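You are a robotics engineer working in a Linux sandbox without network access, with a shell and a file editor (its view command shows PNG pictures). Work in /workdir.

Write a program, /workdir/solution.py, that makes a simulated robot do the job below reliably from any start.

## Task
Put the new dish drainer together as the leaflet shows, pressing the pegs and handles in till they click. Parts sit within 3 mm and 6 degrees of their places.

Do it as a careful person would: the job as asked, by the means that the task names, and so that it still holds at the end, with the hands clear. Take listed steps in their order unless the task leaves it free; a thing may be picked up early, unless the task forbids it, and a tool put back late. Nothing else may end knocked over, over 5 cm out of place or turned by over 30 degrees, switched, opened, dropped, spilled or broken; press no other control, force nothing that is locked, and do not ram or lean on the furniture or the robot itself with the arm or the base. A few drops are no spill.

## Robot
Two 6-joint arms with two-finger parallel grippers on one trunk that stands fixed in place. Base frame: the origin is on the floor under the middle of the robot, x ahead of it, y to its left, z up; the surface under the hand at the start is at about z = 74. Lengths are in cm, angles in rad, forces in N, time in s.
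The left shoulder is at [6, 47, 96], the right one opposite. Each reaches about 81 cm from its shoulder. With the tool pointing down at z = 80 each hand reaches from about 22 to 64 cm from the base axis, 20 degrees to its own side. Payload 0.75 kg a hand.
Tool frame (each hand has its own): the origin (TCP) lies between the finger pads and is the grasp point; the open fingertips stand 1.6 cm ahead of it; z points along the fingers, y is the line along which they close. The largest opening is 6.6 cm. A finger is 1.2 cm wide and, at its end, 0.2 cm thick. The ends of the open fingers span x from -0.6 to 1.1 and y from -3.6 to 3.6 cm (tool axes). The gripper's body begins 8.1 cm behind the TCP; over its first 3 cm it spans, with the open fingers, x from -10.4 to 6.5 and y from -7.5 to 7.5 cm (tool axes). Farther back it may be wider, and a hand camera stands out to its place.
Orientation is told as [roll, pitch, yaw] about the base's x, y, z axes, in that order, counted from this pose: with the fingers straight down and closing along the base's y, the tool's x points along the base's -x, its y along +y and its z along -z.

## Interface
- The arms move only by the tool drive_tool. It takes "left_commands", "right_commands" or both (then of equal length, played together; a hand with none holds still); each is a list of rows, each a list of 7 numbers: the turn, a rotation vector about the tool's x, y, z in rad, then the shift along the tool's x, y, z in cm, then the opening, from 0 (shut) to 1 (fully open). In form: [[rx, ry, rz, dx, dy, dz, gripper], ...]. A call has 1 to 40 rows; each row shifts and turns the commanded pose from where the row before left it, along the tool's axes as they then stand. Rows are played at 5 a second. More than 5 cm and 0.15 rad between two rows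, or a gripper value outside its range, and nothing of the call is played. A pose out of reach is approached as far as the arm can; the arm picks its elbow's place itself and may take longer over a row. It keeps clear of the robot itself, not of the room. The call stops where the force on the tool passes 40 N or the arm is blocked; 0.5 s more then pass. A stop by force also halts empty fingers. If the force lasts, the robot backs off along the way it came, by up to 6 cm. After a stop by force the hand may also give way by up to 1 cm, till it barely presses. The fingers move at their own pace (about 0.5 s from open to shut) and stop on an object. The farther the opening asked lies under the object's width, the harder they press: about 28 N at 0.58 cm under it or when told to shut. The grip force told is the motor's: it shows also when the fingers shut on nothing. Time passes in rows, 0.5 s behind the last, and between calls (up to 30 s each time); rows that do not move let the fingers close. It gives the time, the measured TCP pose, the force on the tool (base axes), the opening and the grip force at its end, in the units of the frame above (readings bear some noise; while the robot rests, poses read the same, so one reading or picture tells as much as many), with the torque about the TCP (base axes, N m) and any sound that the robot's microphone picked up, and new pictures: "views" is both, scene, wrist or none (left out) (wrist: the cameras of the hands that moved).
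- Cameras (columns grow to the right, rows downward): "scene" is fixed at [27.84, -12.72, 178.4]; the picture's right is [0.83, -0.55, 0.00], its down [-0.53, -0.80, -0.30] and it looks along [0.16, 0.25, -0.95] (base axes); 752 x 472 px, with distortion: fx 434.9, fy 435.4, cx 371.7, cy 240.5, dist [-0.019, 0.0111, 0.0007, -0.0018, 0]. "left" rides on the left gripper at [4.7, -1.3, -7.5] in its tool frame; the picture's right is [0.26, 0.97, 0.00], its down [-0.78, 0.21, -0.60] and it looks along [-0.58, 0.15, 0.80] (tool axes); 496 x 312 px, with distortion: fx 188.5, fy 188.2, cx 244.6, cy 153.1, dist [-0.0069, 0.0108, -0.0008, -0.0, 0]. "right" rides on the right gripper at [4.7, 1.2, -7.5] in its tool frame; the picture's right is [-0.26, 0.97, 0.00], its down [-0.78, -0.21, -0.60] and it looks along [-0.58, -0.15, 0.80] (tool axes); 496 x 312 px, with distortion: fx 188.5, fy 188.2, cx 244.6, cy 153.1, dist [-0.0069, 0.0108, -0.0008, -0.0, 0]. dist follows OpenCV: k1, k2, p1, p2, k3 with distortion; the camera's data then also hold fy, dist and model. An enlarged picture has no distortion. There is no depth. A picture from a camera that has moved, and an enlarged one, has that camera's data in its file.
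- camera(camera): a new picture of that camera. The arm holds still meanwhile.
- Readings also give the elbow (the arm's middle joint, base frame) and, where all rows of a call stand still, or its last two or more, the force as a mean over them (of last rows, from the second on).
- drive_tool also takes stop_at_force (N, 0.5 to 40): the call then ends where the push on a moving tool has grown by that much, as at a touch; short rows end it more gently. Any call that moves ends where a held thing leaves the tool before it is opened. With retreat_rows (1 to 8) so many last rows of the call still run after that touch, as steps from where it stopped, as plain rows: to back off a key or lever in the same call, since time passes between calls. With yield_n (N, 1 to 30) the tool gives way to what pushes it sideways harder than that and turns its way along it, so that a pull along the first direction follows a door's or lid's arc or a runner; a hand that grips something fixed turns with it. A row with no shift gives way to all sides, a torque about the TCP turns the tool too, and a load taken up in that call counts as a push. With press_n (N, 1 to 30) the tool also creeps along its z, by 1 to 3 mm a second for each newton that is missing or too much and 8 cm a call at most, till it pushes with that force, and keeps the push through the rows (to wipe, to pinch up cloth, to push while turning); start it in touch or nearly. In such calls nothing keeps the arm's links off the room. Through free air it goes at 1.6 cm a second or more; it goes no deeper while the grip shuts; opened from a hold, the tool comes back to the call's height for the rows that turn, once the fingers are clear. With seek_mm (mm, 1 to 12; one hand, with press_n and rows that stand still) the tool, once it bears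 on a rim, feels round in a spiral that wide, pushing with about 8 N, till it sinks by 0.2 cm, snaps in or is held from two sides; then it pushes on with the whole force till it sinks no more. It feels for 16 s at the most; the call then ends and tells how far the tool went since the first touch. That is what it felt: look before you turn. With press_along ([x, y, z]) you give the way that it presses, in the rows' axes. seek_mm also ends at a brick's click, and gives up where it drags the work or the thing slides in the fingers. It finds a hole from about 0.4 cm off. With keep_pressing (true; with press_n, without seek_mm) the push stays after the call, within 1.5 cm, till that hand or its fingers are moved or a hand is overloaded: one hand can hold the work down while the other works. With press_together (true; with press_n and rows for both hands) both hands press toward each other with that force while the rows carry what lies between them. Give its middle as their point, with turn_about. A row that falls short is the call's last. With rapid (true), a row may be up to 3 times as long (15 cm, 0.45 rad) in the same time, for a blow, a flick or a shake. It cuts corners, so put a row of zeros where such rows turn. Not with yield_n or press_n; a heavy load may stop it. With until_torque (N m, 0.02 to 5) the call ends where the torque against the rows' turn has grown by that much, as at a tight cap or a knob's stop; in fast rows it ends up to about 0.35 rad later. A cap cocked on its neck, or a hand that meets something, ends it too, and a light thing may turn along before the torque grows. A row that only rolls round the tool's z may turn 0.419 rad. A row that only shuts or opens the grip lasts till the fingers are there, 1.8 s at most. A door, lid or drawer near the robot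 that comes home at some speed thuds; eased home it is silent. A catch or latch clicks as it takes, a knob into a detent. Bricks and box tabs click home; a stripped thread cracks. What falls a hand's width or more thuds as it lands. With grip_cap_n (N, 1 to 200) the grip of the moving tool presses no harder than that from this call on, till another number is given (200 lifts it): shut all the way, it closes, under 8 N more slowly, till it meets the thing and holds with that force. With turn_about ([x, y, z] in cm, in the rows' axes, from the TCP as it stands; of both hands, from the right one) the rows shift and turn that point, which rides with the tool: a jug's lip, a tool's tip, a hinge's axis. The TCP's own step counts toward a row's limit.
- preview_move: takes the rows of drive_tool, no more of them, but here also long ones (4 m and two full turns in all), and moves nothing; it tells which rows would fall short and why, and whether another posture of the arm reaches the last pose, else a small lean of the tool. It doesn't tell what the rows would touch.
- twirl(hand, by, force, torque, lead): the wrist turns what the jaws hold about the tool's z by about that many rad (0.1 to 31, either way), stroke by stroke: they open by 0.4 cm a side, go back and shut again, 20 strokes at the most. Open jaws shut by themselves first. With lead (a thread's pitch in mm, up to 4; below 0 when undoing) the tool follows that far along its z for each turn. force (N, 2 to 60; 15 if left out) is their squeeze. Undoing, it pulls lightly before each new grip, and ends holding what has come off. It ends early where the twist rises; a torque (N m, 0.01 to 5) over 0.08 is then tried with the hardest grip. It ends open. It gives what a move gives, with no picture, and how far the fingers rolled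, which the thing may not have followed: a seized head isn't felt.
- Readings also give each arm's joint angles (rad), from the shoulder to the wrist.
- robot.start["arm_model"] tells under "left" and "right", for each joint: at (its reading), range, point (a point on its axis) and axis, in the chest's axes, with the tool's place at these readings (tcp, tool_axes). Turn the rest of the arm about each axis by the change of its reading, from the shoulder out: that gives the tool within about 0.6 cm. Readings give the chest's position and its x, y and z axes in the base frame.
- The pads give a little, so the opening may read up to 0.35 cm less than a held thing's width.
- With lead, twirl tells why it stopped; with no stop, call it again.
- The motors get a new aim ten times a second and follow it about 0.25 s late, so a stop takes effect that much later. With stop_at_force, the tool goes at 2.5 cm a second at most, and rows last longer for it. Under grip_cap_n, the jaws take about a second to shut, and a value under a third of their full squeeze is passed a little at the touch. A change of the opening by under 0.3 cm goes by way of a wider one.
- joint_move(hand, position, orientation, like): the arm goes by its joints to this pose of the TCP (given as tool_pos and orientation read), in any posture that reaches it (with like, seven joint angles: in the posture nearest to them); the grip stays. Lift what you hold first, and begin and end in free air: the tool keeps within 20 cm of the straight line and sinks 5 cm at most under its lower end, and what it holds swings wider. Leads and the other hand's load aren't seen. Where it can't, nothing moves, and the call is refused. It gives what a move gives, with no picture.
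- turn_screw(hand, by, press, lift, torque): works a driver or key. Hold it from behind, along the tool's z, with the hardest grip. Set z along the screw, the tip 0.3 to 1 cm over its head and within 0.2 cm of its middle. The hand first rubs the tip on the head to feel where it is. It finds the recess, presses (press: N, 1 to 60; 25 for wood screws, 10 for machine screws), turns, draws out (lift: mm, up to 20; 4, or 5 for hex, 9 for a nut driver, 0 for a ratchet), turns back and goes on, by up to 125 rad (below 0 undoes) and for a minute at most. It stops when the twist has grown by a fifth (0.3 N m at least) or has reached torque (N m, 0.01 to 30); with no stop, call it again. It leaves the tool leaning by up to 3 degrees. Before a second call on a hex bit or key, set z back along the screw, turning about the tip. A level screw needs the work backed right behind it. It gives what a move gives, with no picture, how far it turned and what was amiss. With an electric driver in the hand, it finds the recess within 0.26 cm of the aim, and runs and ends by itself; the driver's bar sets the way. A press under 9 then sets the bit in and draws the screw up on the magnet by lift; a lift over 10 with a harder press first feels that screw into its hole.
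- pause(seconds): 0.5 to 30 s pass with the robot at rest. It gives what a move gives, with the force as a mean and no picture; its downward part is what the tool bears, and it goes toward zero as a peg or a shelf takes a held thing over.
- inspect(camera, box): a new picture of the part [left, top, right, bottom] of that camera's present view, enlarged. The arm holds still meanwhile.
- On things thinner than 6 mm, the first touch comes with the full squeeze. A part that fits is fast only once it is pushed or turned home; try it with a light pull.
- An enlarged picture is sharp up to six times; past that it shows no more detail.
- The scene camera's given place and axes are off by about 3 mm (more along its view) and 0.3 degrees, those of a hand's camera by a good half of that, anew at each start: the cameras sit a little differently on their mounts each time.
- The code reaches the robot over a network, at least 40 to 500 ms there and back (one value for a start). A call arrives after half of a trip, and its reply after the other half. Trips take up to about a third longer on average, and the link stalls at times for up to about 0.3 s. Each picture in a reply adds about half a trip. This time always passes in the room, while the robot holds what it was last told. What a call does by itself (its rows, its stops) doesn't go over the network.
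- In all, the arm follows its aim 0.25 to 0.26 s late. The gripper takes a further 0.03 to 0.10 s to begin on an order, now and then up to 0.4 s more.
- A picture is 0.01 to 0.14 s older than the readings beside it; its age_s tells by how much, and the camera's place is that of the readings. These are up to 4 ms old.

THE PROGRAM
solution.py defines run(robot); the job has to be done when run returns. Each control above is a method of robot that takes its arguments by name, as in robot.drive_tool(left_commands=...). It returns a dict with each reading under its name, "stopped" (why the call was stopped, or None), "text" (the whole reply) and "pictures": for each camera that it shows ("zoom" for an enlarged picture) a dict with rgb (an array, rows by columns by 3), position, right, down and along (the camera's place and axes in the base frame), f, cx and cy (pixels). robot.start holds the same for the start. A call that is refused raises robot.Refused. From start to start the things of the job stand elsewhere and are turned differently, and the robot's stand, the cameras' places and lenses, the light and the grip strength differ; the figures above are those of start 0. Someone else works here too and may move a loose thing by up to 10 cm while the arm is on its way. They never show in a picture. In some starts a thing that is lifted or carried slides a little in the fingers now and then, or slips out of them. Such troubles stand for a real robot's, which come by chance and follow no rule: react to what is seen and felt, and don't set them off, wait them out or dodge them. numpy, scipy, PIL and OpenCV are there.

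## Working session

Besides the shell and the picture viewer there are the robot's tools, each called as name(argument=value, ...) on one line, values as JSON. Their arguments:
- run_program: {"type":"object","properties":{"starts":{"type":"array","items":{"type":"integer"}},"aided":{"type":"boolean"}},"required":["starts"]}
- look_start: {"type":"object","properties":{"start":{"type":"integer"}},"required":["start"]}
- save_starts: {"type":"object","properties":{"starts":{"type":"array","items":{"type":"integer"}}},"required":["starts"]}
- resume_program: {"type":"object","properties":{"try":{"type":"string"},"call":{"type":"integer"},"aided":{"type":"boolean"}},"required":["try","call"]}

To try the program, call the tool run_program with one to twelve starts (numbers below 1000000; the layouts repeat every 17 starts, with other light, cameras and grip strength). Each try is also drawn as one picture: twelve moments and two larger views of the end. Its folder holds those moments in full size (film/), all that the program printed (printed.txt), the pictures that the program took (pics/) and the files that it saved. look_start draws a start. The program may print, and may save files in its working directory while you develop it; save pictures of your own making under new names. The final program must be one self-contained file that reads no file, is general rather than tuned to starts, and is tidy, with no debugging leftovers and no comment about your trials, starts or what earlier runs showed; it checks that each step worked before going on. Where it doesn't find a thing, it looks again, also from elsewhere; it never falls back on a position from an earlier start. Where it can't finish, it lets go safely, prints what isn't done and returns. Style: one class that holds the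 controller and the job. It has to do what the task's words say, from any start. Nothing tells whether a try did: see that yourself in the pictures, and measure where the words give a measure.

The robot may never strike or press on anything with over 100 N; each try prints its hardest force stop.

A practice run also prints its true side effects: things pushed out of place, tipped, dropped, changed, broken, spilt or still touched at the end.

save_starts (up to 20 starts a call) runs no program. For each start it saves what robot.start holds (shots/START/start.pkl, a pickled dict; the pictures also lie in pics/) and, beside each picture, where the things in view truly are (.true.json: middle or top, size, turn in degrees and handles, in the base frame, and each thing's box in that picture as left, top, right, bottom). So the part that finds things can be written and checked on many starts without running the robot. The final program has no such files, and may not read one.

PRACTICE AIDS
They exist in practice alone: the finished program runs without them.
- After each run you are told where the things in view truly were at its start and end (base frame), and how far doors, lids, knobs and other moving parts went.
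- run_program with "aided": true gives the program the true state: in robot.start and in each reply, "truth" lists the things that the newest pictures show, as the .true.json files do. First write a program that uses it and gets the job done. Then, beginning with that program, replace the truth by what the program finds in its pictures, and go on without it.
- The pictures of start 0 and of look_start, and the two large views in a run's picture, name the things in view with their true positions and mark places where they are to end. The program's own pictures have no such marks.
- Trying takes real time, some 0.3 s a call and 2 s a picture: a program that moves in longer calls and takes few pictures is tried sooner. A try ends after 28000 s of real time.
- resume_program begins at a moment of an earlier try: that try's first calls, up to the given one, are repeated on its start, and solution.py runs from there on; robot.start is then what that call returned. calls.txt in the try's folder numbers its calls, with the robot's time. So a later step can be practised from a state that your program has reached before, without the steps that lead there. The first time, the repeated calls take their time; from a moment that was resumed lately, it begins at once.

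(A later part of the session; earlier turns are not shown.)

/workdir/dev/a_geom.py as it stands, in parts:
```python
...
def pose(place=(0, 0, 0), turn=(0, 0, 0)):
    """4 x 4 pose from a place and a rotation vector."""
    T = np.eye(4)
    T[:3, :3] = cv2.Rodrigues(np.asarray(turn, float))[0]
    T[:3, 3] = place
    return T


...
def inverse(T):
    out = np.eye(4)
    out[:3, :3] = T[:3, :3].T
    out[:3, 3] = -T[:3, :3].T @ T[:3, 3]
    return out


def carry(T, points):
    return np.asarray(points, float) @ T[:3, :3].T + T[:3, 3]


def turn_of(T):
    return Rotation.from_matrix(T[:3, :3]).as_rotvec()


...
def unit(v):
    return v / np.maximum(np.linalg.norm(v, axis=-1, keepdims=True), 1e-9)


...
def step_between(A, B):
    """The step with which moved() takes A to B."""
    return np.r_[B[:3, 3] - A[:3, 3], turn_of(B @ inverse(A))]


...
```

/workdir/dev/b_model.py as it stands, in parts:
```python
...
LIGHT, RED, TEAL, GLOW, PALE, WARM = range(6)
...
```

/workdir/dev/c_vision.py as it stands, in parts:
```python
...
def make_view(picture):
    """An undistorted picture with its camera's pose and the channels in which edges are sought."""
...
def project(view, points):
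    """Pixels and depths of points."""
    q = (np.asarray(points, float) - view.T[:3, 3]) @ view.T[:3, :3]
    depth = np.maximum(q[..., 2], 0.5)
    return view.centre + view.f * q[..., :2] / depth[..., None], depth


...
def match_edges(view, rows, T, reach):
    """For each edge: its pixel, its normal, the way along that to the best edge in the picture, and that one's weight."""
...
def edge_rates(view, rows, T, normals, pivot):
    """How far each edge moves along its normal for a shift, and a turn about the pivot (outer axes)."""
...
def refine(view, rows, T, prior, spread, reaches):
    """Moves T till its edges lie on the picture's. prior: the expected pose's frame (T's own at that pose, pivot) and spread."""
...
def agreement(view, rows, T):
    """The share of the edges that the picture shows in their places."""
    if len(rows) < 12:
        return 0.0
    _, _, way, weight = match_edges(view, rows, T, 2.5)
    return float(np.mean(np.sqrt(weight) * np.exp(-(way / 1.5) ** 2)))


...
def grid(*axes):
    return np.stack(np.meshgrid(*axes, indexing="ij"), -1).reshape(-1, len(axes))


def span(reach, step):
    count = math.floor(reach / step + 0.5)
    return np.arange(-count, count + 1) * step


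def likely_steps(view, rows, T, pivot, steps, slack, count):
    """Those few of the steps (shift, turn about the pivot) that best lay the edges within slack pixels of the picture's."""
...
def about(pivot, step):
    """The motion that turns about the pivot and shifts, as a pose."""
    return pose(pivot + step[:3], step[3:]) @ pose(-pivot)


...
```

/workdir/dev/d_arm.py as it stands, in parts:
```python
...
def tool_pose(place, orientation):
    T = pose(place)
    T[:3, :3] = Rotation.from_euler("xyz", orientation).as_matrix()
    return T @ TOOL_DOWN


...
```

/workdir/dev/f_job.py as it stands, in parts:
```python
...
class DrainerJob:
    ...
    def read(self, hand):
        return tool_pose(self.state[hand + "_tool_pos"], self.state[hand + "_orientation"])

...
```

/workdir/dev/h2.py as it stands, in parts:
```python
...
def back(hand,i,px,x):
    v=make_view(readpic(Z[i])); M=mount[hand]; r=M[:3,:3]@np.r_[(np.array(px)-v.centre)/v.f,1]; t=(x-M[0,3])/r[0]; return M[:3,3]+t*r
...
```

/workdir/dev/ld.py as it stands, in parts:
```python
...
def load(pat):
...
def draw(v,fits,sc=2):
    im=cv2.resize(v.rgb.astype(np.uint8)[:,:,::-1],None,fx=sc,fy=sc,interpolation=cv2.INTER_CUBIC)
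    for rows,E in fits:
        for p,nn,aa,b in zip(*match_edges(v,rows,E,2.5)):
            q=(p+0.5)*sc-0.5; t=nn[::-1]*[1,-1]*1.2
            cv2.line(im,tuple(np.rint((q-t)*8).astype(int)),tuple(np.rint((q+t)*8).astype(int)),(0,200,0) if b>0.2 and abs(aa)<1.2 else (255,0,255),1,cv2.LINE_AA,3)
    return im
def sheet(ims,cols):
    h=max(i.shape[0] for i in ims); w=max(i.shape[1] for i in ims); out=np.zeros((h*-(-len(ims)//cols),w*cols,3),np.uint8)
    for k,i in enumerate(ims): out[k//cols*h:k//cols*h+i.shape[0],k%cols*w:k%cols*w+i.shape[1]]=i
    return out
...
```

View /workdir/a.png

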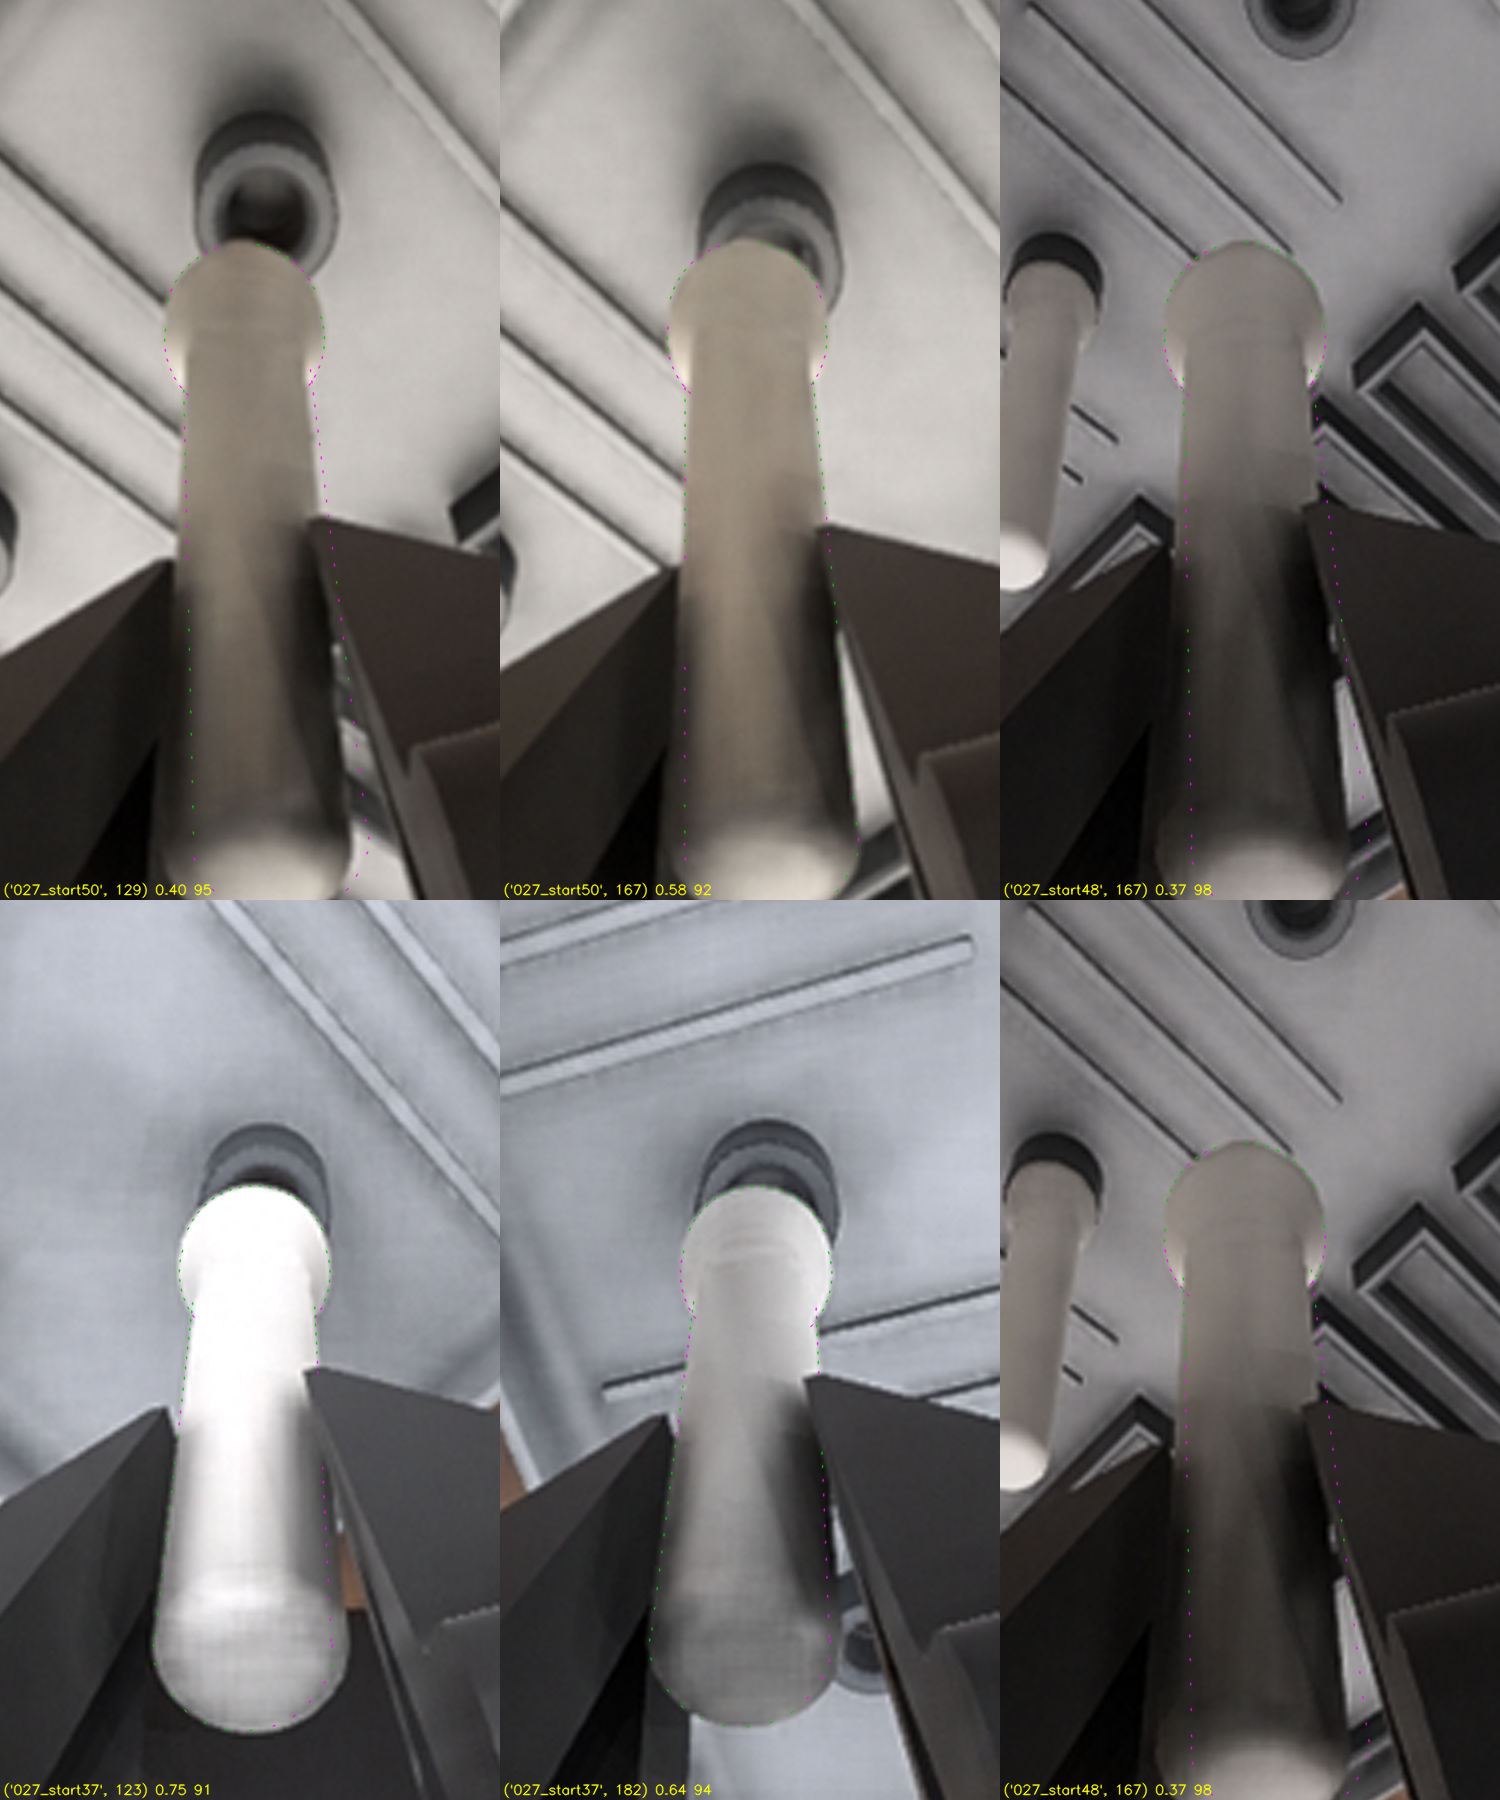

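```bash
cd /workdir/dev; ls ../shots | tr '\n' ' '; cat > q12.py <<'EOF'
from ld import *
ims=[]
for n in sorted(os.listdir('/workdir/shots'),key=int):
    S=pickle.load(open(f'/workdir/shots/{n}/start.pkl','rb'))
    for h in ('left','right'):
        p=S['pictures'][h]; v=make_view(p); T=tool_pose(S[h+'_tool_pos'],S[h+'_orientation']); M=inverse(T)@v.T
        if int(n)<4: print(n,h,M[:3,3],np.degrees(turn_of(M)),p['f'],p['cx'],p['cy'],p.get('dist'),S[h+'_opening'],[k for k in p if k!='rgb'] if n=='0' else '')
        if int(n)<3: ims.append(cv2.resize(p['rgb'][:,:,::-1],None,fx=1.8,fy=1.8,interpolation=cv2.INTER_CUBIC))
cv2.imwrite('/workdir/a.png',sheet(ims,2))
EOF
python q12.py
```

```text
0 1 10 11 12 13 14 15 16 2 3 4 5 6 7 8 9 0 left [ 4.69 -1.27 -7.47] [-31.15 -24.17  72.43] 188.5 244.6 153.1 [-0.01  0.01 -0.   -0.    0.  ] 6.61 ['position', 'right', 'down', 'along', 'f', 'cx', 'cy', 'fy', 'dist', 'model', 'age_s']
0 right [ 4.7   1.15 -7.55] [-25.71 -33.52 100.81] 188.5 244.6 153.1 [-0.01  0.01 -0.   -0.    0.  ] 6.58 ['position', 'right', 'down', 'along', 'f', 'cx', 'cy', 'fy', 'dist', 'model', 'age_s']
1 left [ 4.75 -1.23 -7.5 ] [-31.16 -23.99  72.48] 188.5 244.6 153.1 [-0.01  0.01 -0.   -0.    0.  ] 6.6 
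1 right [ 4.64  1.32 -7.54] [-25.61 -33.42 100.78] 188.5 244.6 153.1 [-0.01  0.01 -0.   -0.    0.  ] 6.61 
2 left [ 4.73 -1.23 -7.5 ] [-31.2  -23.98  72.47] 188.5 244.6 153.1 [-0.01  0.01 -0.   -0.    0.  ] 6.61 
2 right [ 4.71  1.29 -7.53] [-25.69 -33.32 100.9 ] 188.5 244.6 153.1 [-0.01  0.01 -0.   -0.    0.  ] 6.61 
3 left [ 4.74 -1.27 -7.48] [-31.26 -23.95  72.45] 188.5 244.6 153.1 [-0.01  0.01 -0.   -0.    0.  ] 6.62 
3 right [ 4.75  1.3  -7.55] [-25.75 -33.35 100.89] 188.5 244.6 153.1 [-0.01  0.01 -0.   -0.    0.  ] 6.59 
```

View /workdir/a.png

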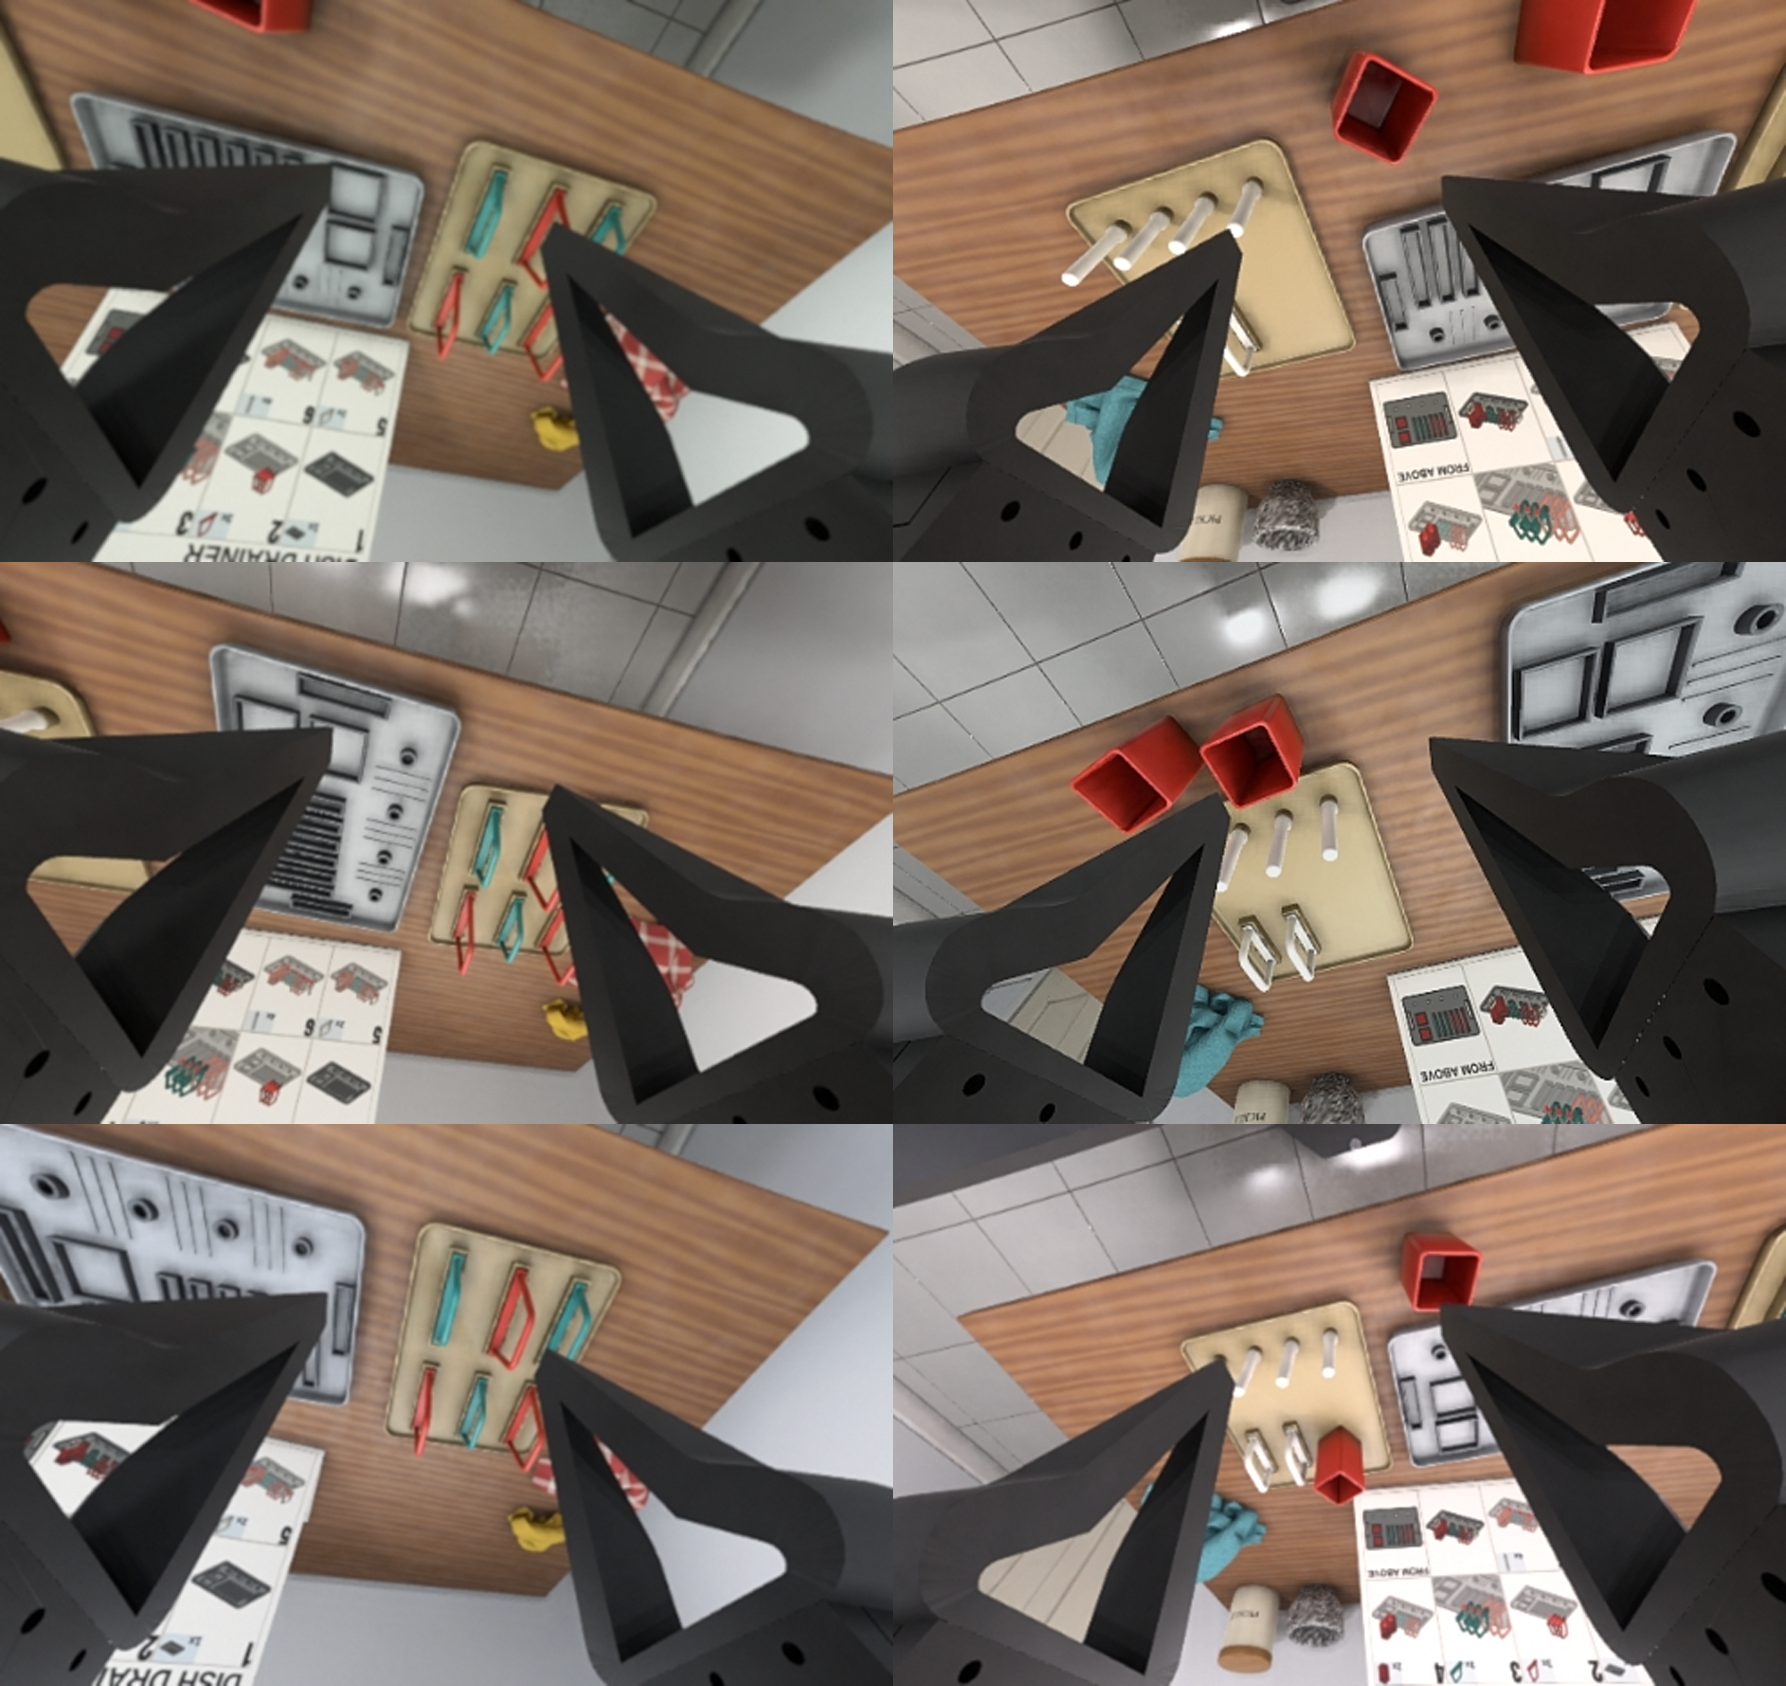

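```bash
cd /workdir/dev; cat > q13.py <<'EOF'
from ld import *
from scipy.optimize import least_squares
V=[]
for n in sorted(os.listdir('/workdir/shots'),key=int):
    S=pickle.load(open(f'/workdir/shots/{n}/start.pkl','rb'))
    for h in ('left','right'):
        p=dict(S['pictures'][h]); K=np.array([[p['f'],0,p['cx']],[0,p['fy'],p['cy']],[0,0,1]]); K2=K.copy(); K2[1,1]=p['f']
        p['rgb']=cv2.undistort(p['rgb'],K,np.array(p['dist'],float),None,K2)
        v=make_view(p); T=tool_pose(S[h+'_tool_pos'],S[h+'_orientation']); v.T=inverse(T)@v.T; v.h=h; v.n=n; V.append(v)
for h in ('left','right'):
    M=np.array([v.T[:3,3] for v in V if v.h==h]); print(h,M.mean(0),M.std(0))
    for v in V:
        if v.h==h: v.T[:3,3]=4.7,-1.25 if h=='left' else 1.25,-7.5
def rows_of(c):
    # outline: A end, A start, tip camera side, tip far side, B end
    pts=np.array([(c[0],c[1],-1.0),(c[2],c[3],c[4]),(c[2],3.3,c[4]),(c[5],3.3,c[4]),(c[6],c[7],-3.0)]); out=[]
    for side in (1,-1):
        for (a,b),n,way in (((0,1),14,(1,0.3,0.5)),((2,3),6,(0,0,1)),((3,4),20,(-1,0,0.3))):
            s=np.linspace(0.06,0.9,n)[:,None] if a!=2 else np.linspace(0.15,0.85,n)[:,None]
            A,B=pts[a]*[1,side,1],pts[b]*[1,side,1]
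            out.append(np.column_stack([A+s*(B-A),np.tile(unit(B-A),(n,1)),np.tile(np.array(way)*[1,side,1],(n,1)),np.full(n,GLOW)]))
    return np.vstack(out)
# start from hand-picked pixels of the first right picture
v=V[1]; px=np.array([(1030-893,349),(1232-893,228),(1243-893,258),(1193-893,470),(1443-893,177),(1442-893,212),(1575-893,455),(1700-893,186)])/1.8
def res(c):
    r=[]; pts=np.array([(c[0],c[1],-1.0),(c[2],c[3],c[4]),(c[2],3.3,c[4]),(c[5],3.3,c[4]),(c[6],c[7],-3.0)])
    sl=-np.sign(project(v,(0,1,0))[0][0]-project(v,(0,0,0))[0][0])
    L,R=(project(v,pts*[1,s,1])[0] for s in (sl,-sl))
    dist=lambda q,a,b:float(np.cross(np.r_[unit(b-a),0],np.r_[q-a,0])[2])
    return np.r_[dist(px[0],L[0],L[1]),L[2]-px[1],L[3]-px[2],dist(px[3],L[3],L[4]),R[2]-px[4],R[3]-px[5],dist(px[6],R[3],R[4]),dist(px[7],R[0],R[1]),10*(c-c0)*[.1,.1,.3,1,1,.3,.1,1]]
c0=np.array([1.8,4.5,0.85,3.45,1.6,-0.35,-2,3.3]); c=least_squares(res,c0).x; print(c)
Ts=[np.eye(4) for v in V]; spread=np.array([.2,.2,.2,.003,.003,.003])
for it,reach in enumerate([8,8,6,4,3,3,2,2,2]):
    rows=rows_of(c); Hs=np.diag(1/np.array([1,1,.3,.1,.1,.3,1,.2])**2); g=Hs@(c0-c); back=[]
    for i,v in enumerate(V):
        T=Ts[i]; p,nr,way,w=match_edges(v,rows,T,reach); J=edge_rates(v,rows,T,nr,v.T[:3,3]); w=w/(1+(way/(reach/2.5))**2)**2/1.5
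        A=np.column_stack([((project(v,carry(T,rows_of(c+1e-5*e)[:,:3]))[0]-p)*nr).sum(1)/1e-5 for e in np.eye(8)])
        Pp=np.diag(1/spread**2); gone=step_between(v.T,T@v.T)
        X=np.linalg.solve(J.T*w@J+Pp,np.c_[J.T*w@A,J.T*w@way-Pp@gone]); Hja=J.T*w@A
        Hs=Hs+A.T*w@A-Hja.T@X[:,:-1]; g=g+A.T*w@way-Hja.T@X[:,-1]; back.append(X)
    d=np.linalg.solve(Hs,g); c=c+d
    Ts=[about(v.T[:3,3],X[:,-1]-X[:,:-1]@d)@T for v,X,T in zip(V,back,Ts)]
    ag=[agreement(v,rows_of(c),T) for v,T in zip(V,Ts)]; print(it,c.round(3).tolist(),np.mean(ag).round(2),np.min(ag).round(2))
E=np.array([carry(T,(0,0,1)) -(0,0,1) for T in Ts]); print(E.mean(0),E.std(0),E[::2].mean(0),E[1::2].mean(0)); print(E.T)
cv2.imwrite('/workdir/a.png',sheet([draw(V[i],[(rows_of(c),Ts[i])],2)[120:560] for i in (0,1,np.argmin(ag),3)],2))
EOF
python q13.py
```

```text
left [ 4.72 -1.25 -7.49] [0.04 0.03 0.03]
right [ 4.71  1.26 -7.53] [0.05 0.05 0.02]
[ 0.36  7.18  0.53  3.47  1.86 -0.59 -1.63  3.56]
0 [0.678, 6.27, 0.733, 3.427, 1.701, -0.315, -1.801, 3.698] 0.5 0.1
1 [1.076, 5.241, 0.775, 3.44, 1.662, -0.207, -1.809, 3.724] 0.71 0.25
2 [1.275, 4.706, 0.762, 3.508, 1.645, -0.185, -1.812, 3.73] 0.79 0.3
3 [1.295, 4.663, 0.764, 3.521, 1.637, -0.184, -1.831, 3.741] 0.81 0.31
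4 [1.303, 4.646, 0.766, 3.52, 1.636, -0.184, -1.832, 3.741] 0.82 0.31
5 [1.307, 4.647, 0.768, 3.52, 1.639, -0.183, -1.831, 3.74] 0.83 0.32
6 [1.304, 4.66, 0.769, 3.518, 1.639, -0.182, -1.829, 3.739] 0.83 0.32
7 [1.302, 4.672, 0.769, 3.522, 1.639, -0.181, -1.83, 3.74] 0.83 0.32
8 [1.299, 4.684, 0.769, 3.525, 1.639, -0.181, -1.83, 3.74] 0.83 0.32
[ 0.   -0.04  0.01] [0.13 0.13 0.2 ] [ 0.01 -0.04  0.01] [-0.01 -0.04 -0.  ]
[[ 0.16 -0.28  0.17  0.07 -0.01 -0.2  -0.13 -0.11 -0.17  0.18 -0.09 -0.07 -0.11 -0.13  0.14  0.12  0.01  0.2   0.1   0.05 -0.03  0.01 -0.16 -0.05 -0.03 -0.02  0.14 -0.09 -0.09  0.14  0.26 -0.03
  -0.02  0.07]
 [-0.06  0.    0.01 -0.06 -0.14 -0.11  0.09 -0.01  0.02  0.01 -0.18 -0.19  0.24  0.09  0.03  0.14 -0.17  0.13 -0.25  0.12 -0.05 -0.28 -0.   -0.12 -0.09 -0.3   0.09 -0.02 -0.13 -0.13 -0.14  0.03
   0.1   0.05]
 [ 0.05  0.34  0.02 -0.26  0.09 -0.   -0.13  0.21  0.05 -0.06  0.23  0.01  0.33 -0.24 -0.17 -0.    0.18 -0.29 -0.1  -0.17  0.17  0.24  0.03  0.21 -0.28  0.13 -0.14  0.11  0.15 -0.5  -0.22 -0.07
  -0.04  0.31]]
```

View /workdir/a.png

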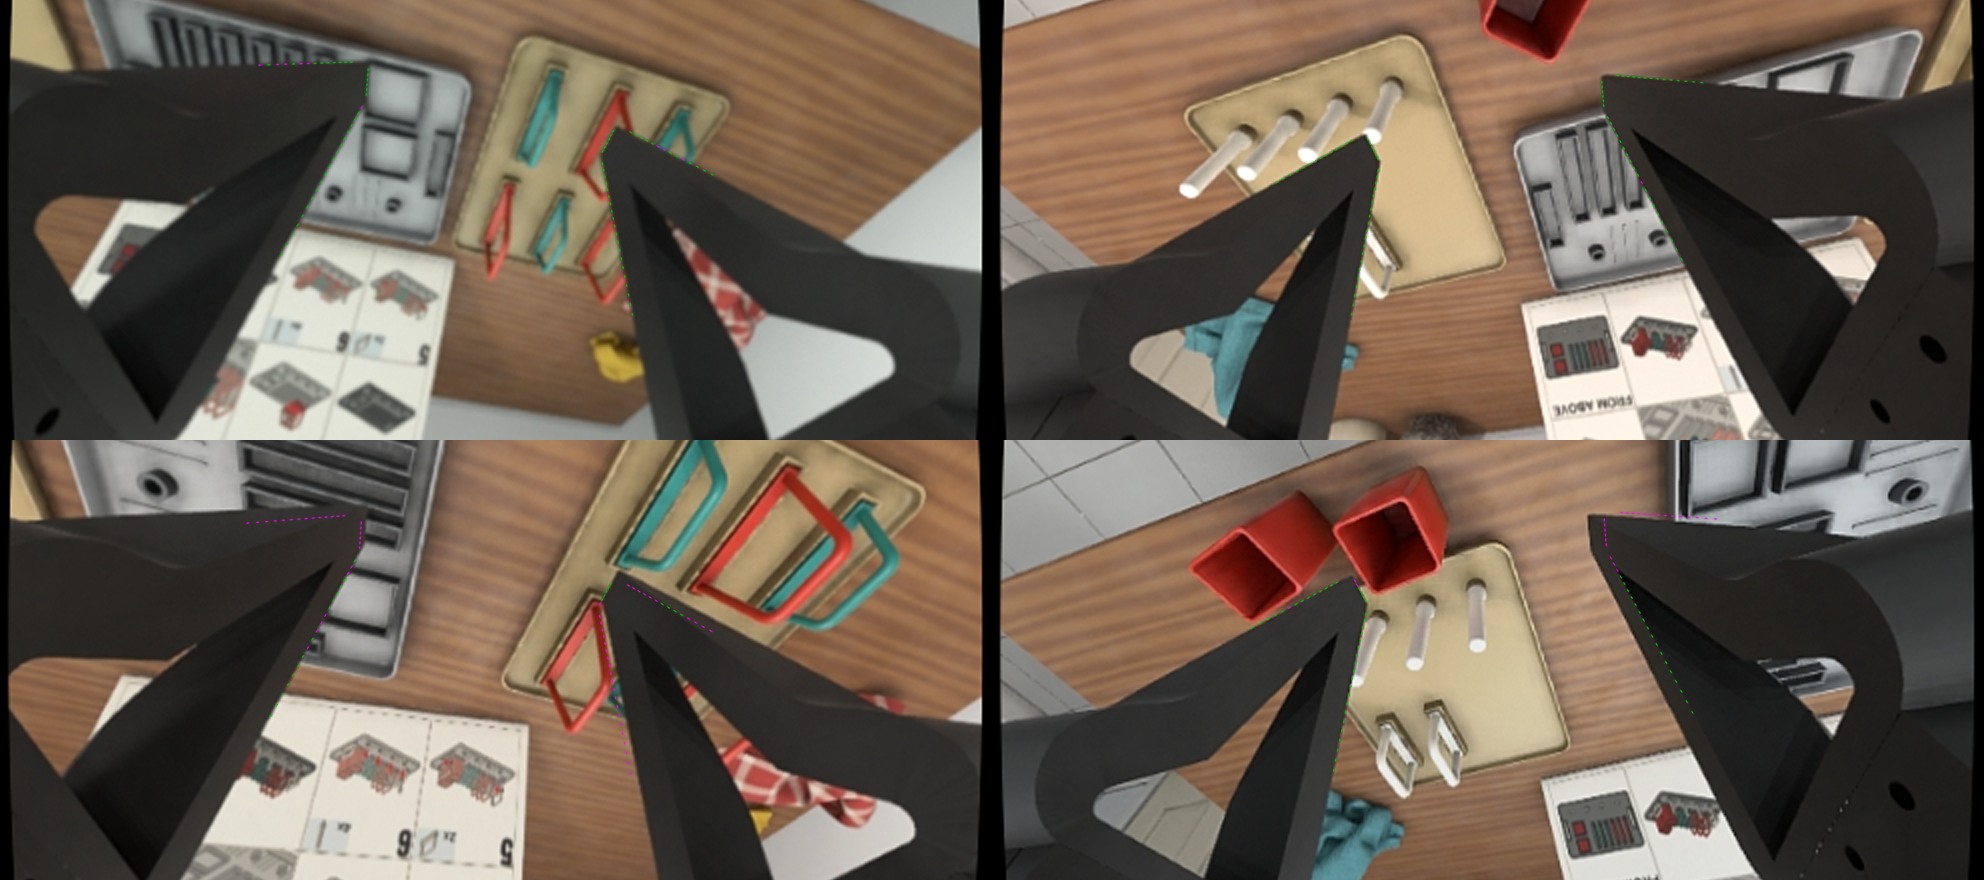

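```bash
cd /workdir/dev; python - <<'EOF'
s=open('q13.py').read()
s=s.replace("c0=np.array([1.8,4.5,0.85,3.45,1.6,-0.35,-2,3.3]); c=least_squares(res,c0).x; print(c)","c0=c=np.array([1.3,4.68,0.77,3.52,1.62,-0.18,-1.83,3.74])")
s=s.replace("Ts=[np.eye(4) for v in V];","""def start(v):
    rows=rows_of(c); still=np.eye(4); steps=grid(span(0.5,0.1),span(0.5,0.1),span(0.7,0.1),[0],[0],[0])
    return max([refine(v,rows,about(v.T[:3,3],s),(still,pose(v.T[:3,3])),[.2,.2,.3,.003,.003,.003],(4,3,2)) for s in likely_steps(v,rows,still,v.T[:3,3],steps,2,4)],key=lambda E:agreement(v,rows,E))
Ts=[start(v) for v in V];""").replace("[8,8,6,4,3,3,2,2,2]","[3,3,2,2,2]").replace("[.2,.2,.2,.003,.003,.003])","[.2,.2,.3,.003,.003,.003])")
open('q13.py','w').write(s)
EOF
python q13.py
```

```text
left [ 4.72 -1.25 -7.49] [0.04 0.03 0.03]
right [ 4.71  1.26 -7.53] [0.05 0.05 0.02]
0 [1.324, 4.733, 0.785, 3.594, 1.647, -0.147, -1.824, 3.754] 0.91 0.72
1 [1.322, 4.738, 0.784, 3.599, 1.648, -0.147, -1.828, 3.756] 0.91 0.72
2 [1.323, 4.735, 0.786, 3.592, 1.648, -0.147, -1.826, 3.755] 0.91 0.7
3 [1.323, 4.735, 0.786, 3.592, 1.647, -0.146, -1.827, 3.755] 0.91 0.72
4 [1.323, 4.735, 0.786, 3.592, 1.647, -0.146, -1.826, 3.755] 0.91 0.7
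[ 0.   -0.05  0.01] [0.15 0.13 0.2 ] [ 0.04 -0.07 -0.  ] [-0.03 -0.04  0.02]
[[ 0.13 -0.31  0.13 -0.2  -0.04 -0.24  0.19 -0.14 -0.21  0.14 -0.12  0.28 -0.15 -0.17  0.11  0.08 -0.02  0.16  0.06  0.02  0.07 -0.03 -0.19 -0.08  0.14 -0.05  0.11 -0.12 -0.12  0.11  0.23 -0.06
   0.29  0.03]
 [-0.06 -0.    0.02 -0.34 -0.14 -0.11 -0.15 -0.02  0.02  0.01 -0.18  0.08  0.24  0.09  0.03  0.14 -0.17  0.13 -0.25  0.12 -0.18 -0.28 -0.   -0.12 -0.02 -0.3   0.09 -0.02 -0.13 -0.13 -0.14  0.03
  -0.12  0.05]
 [ 0.05  0.34  0.01  0.32  0.09 -0.01 -0.19  0.21  0.04 -0.07  0.23 -0.1   0.33 -0.25 -0.18 -0.01  0.18 -0.31 -0.12 -0.19 -0.1   0.24  0.02  0.21 -0.16  0.12 -0.16  0.1   0.15 -0.52 -0.23 -0.08
  -0.01  0.31]]
```

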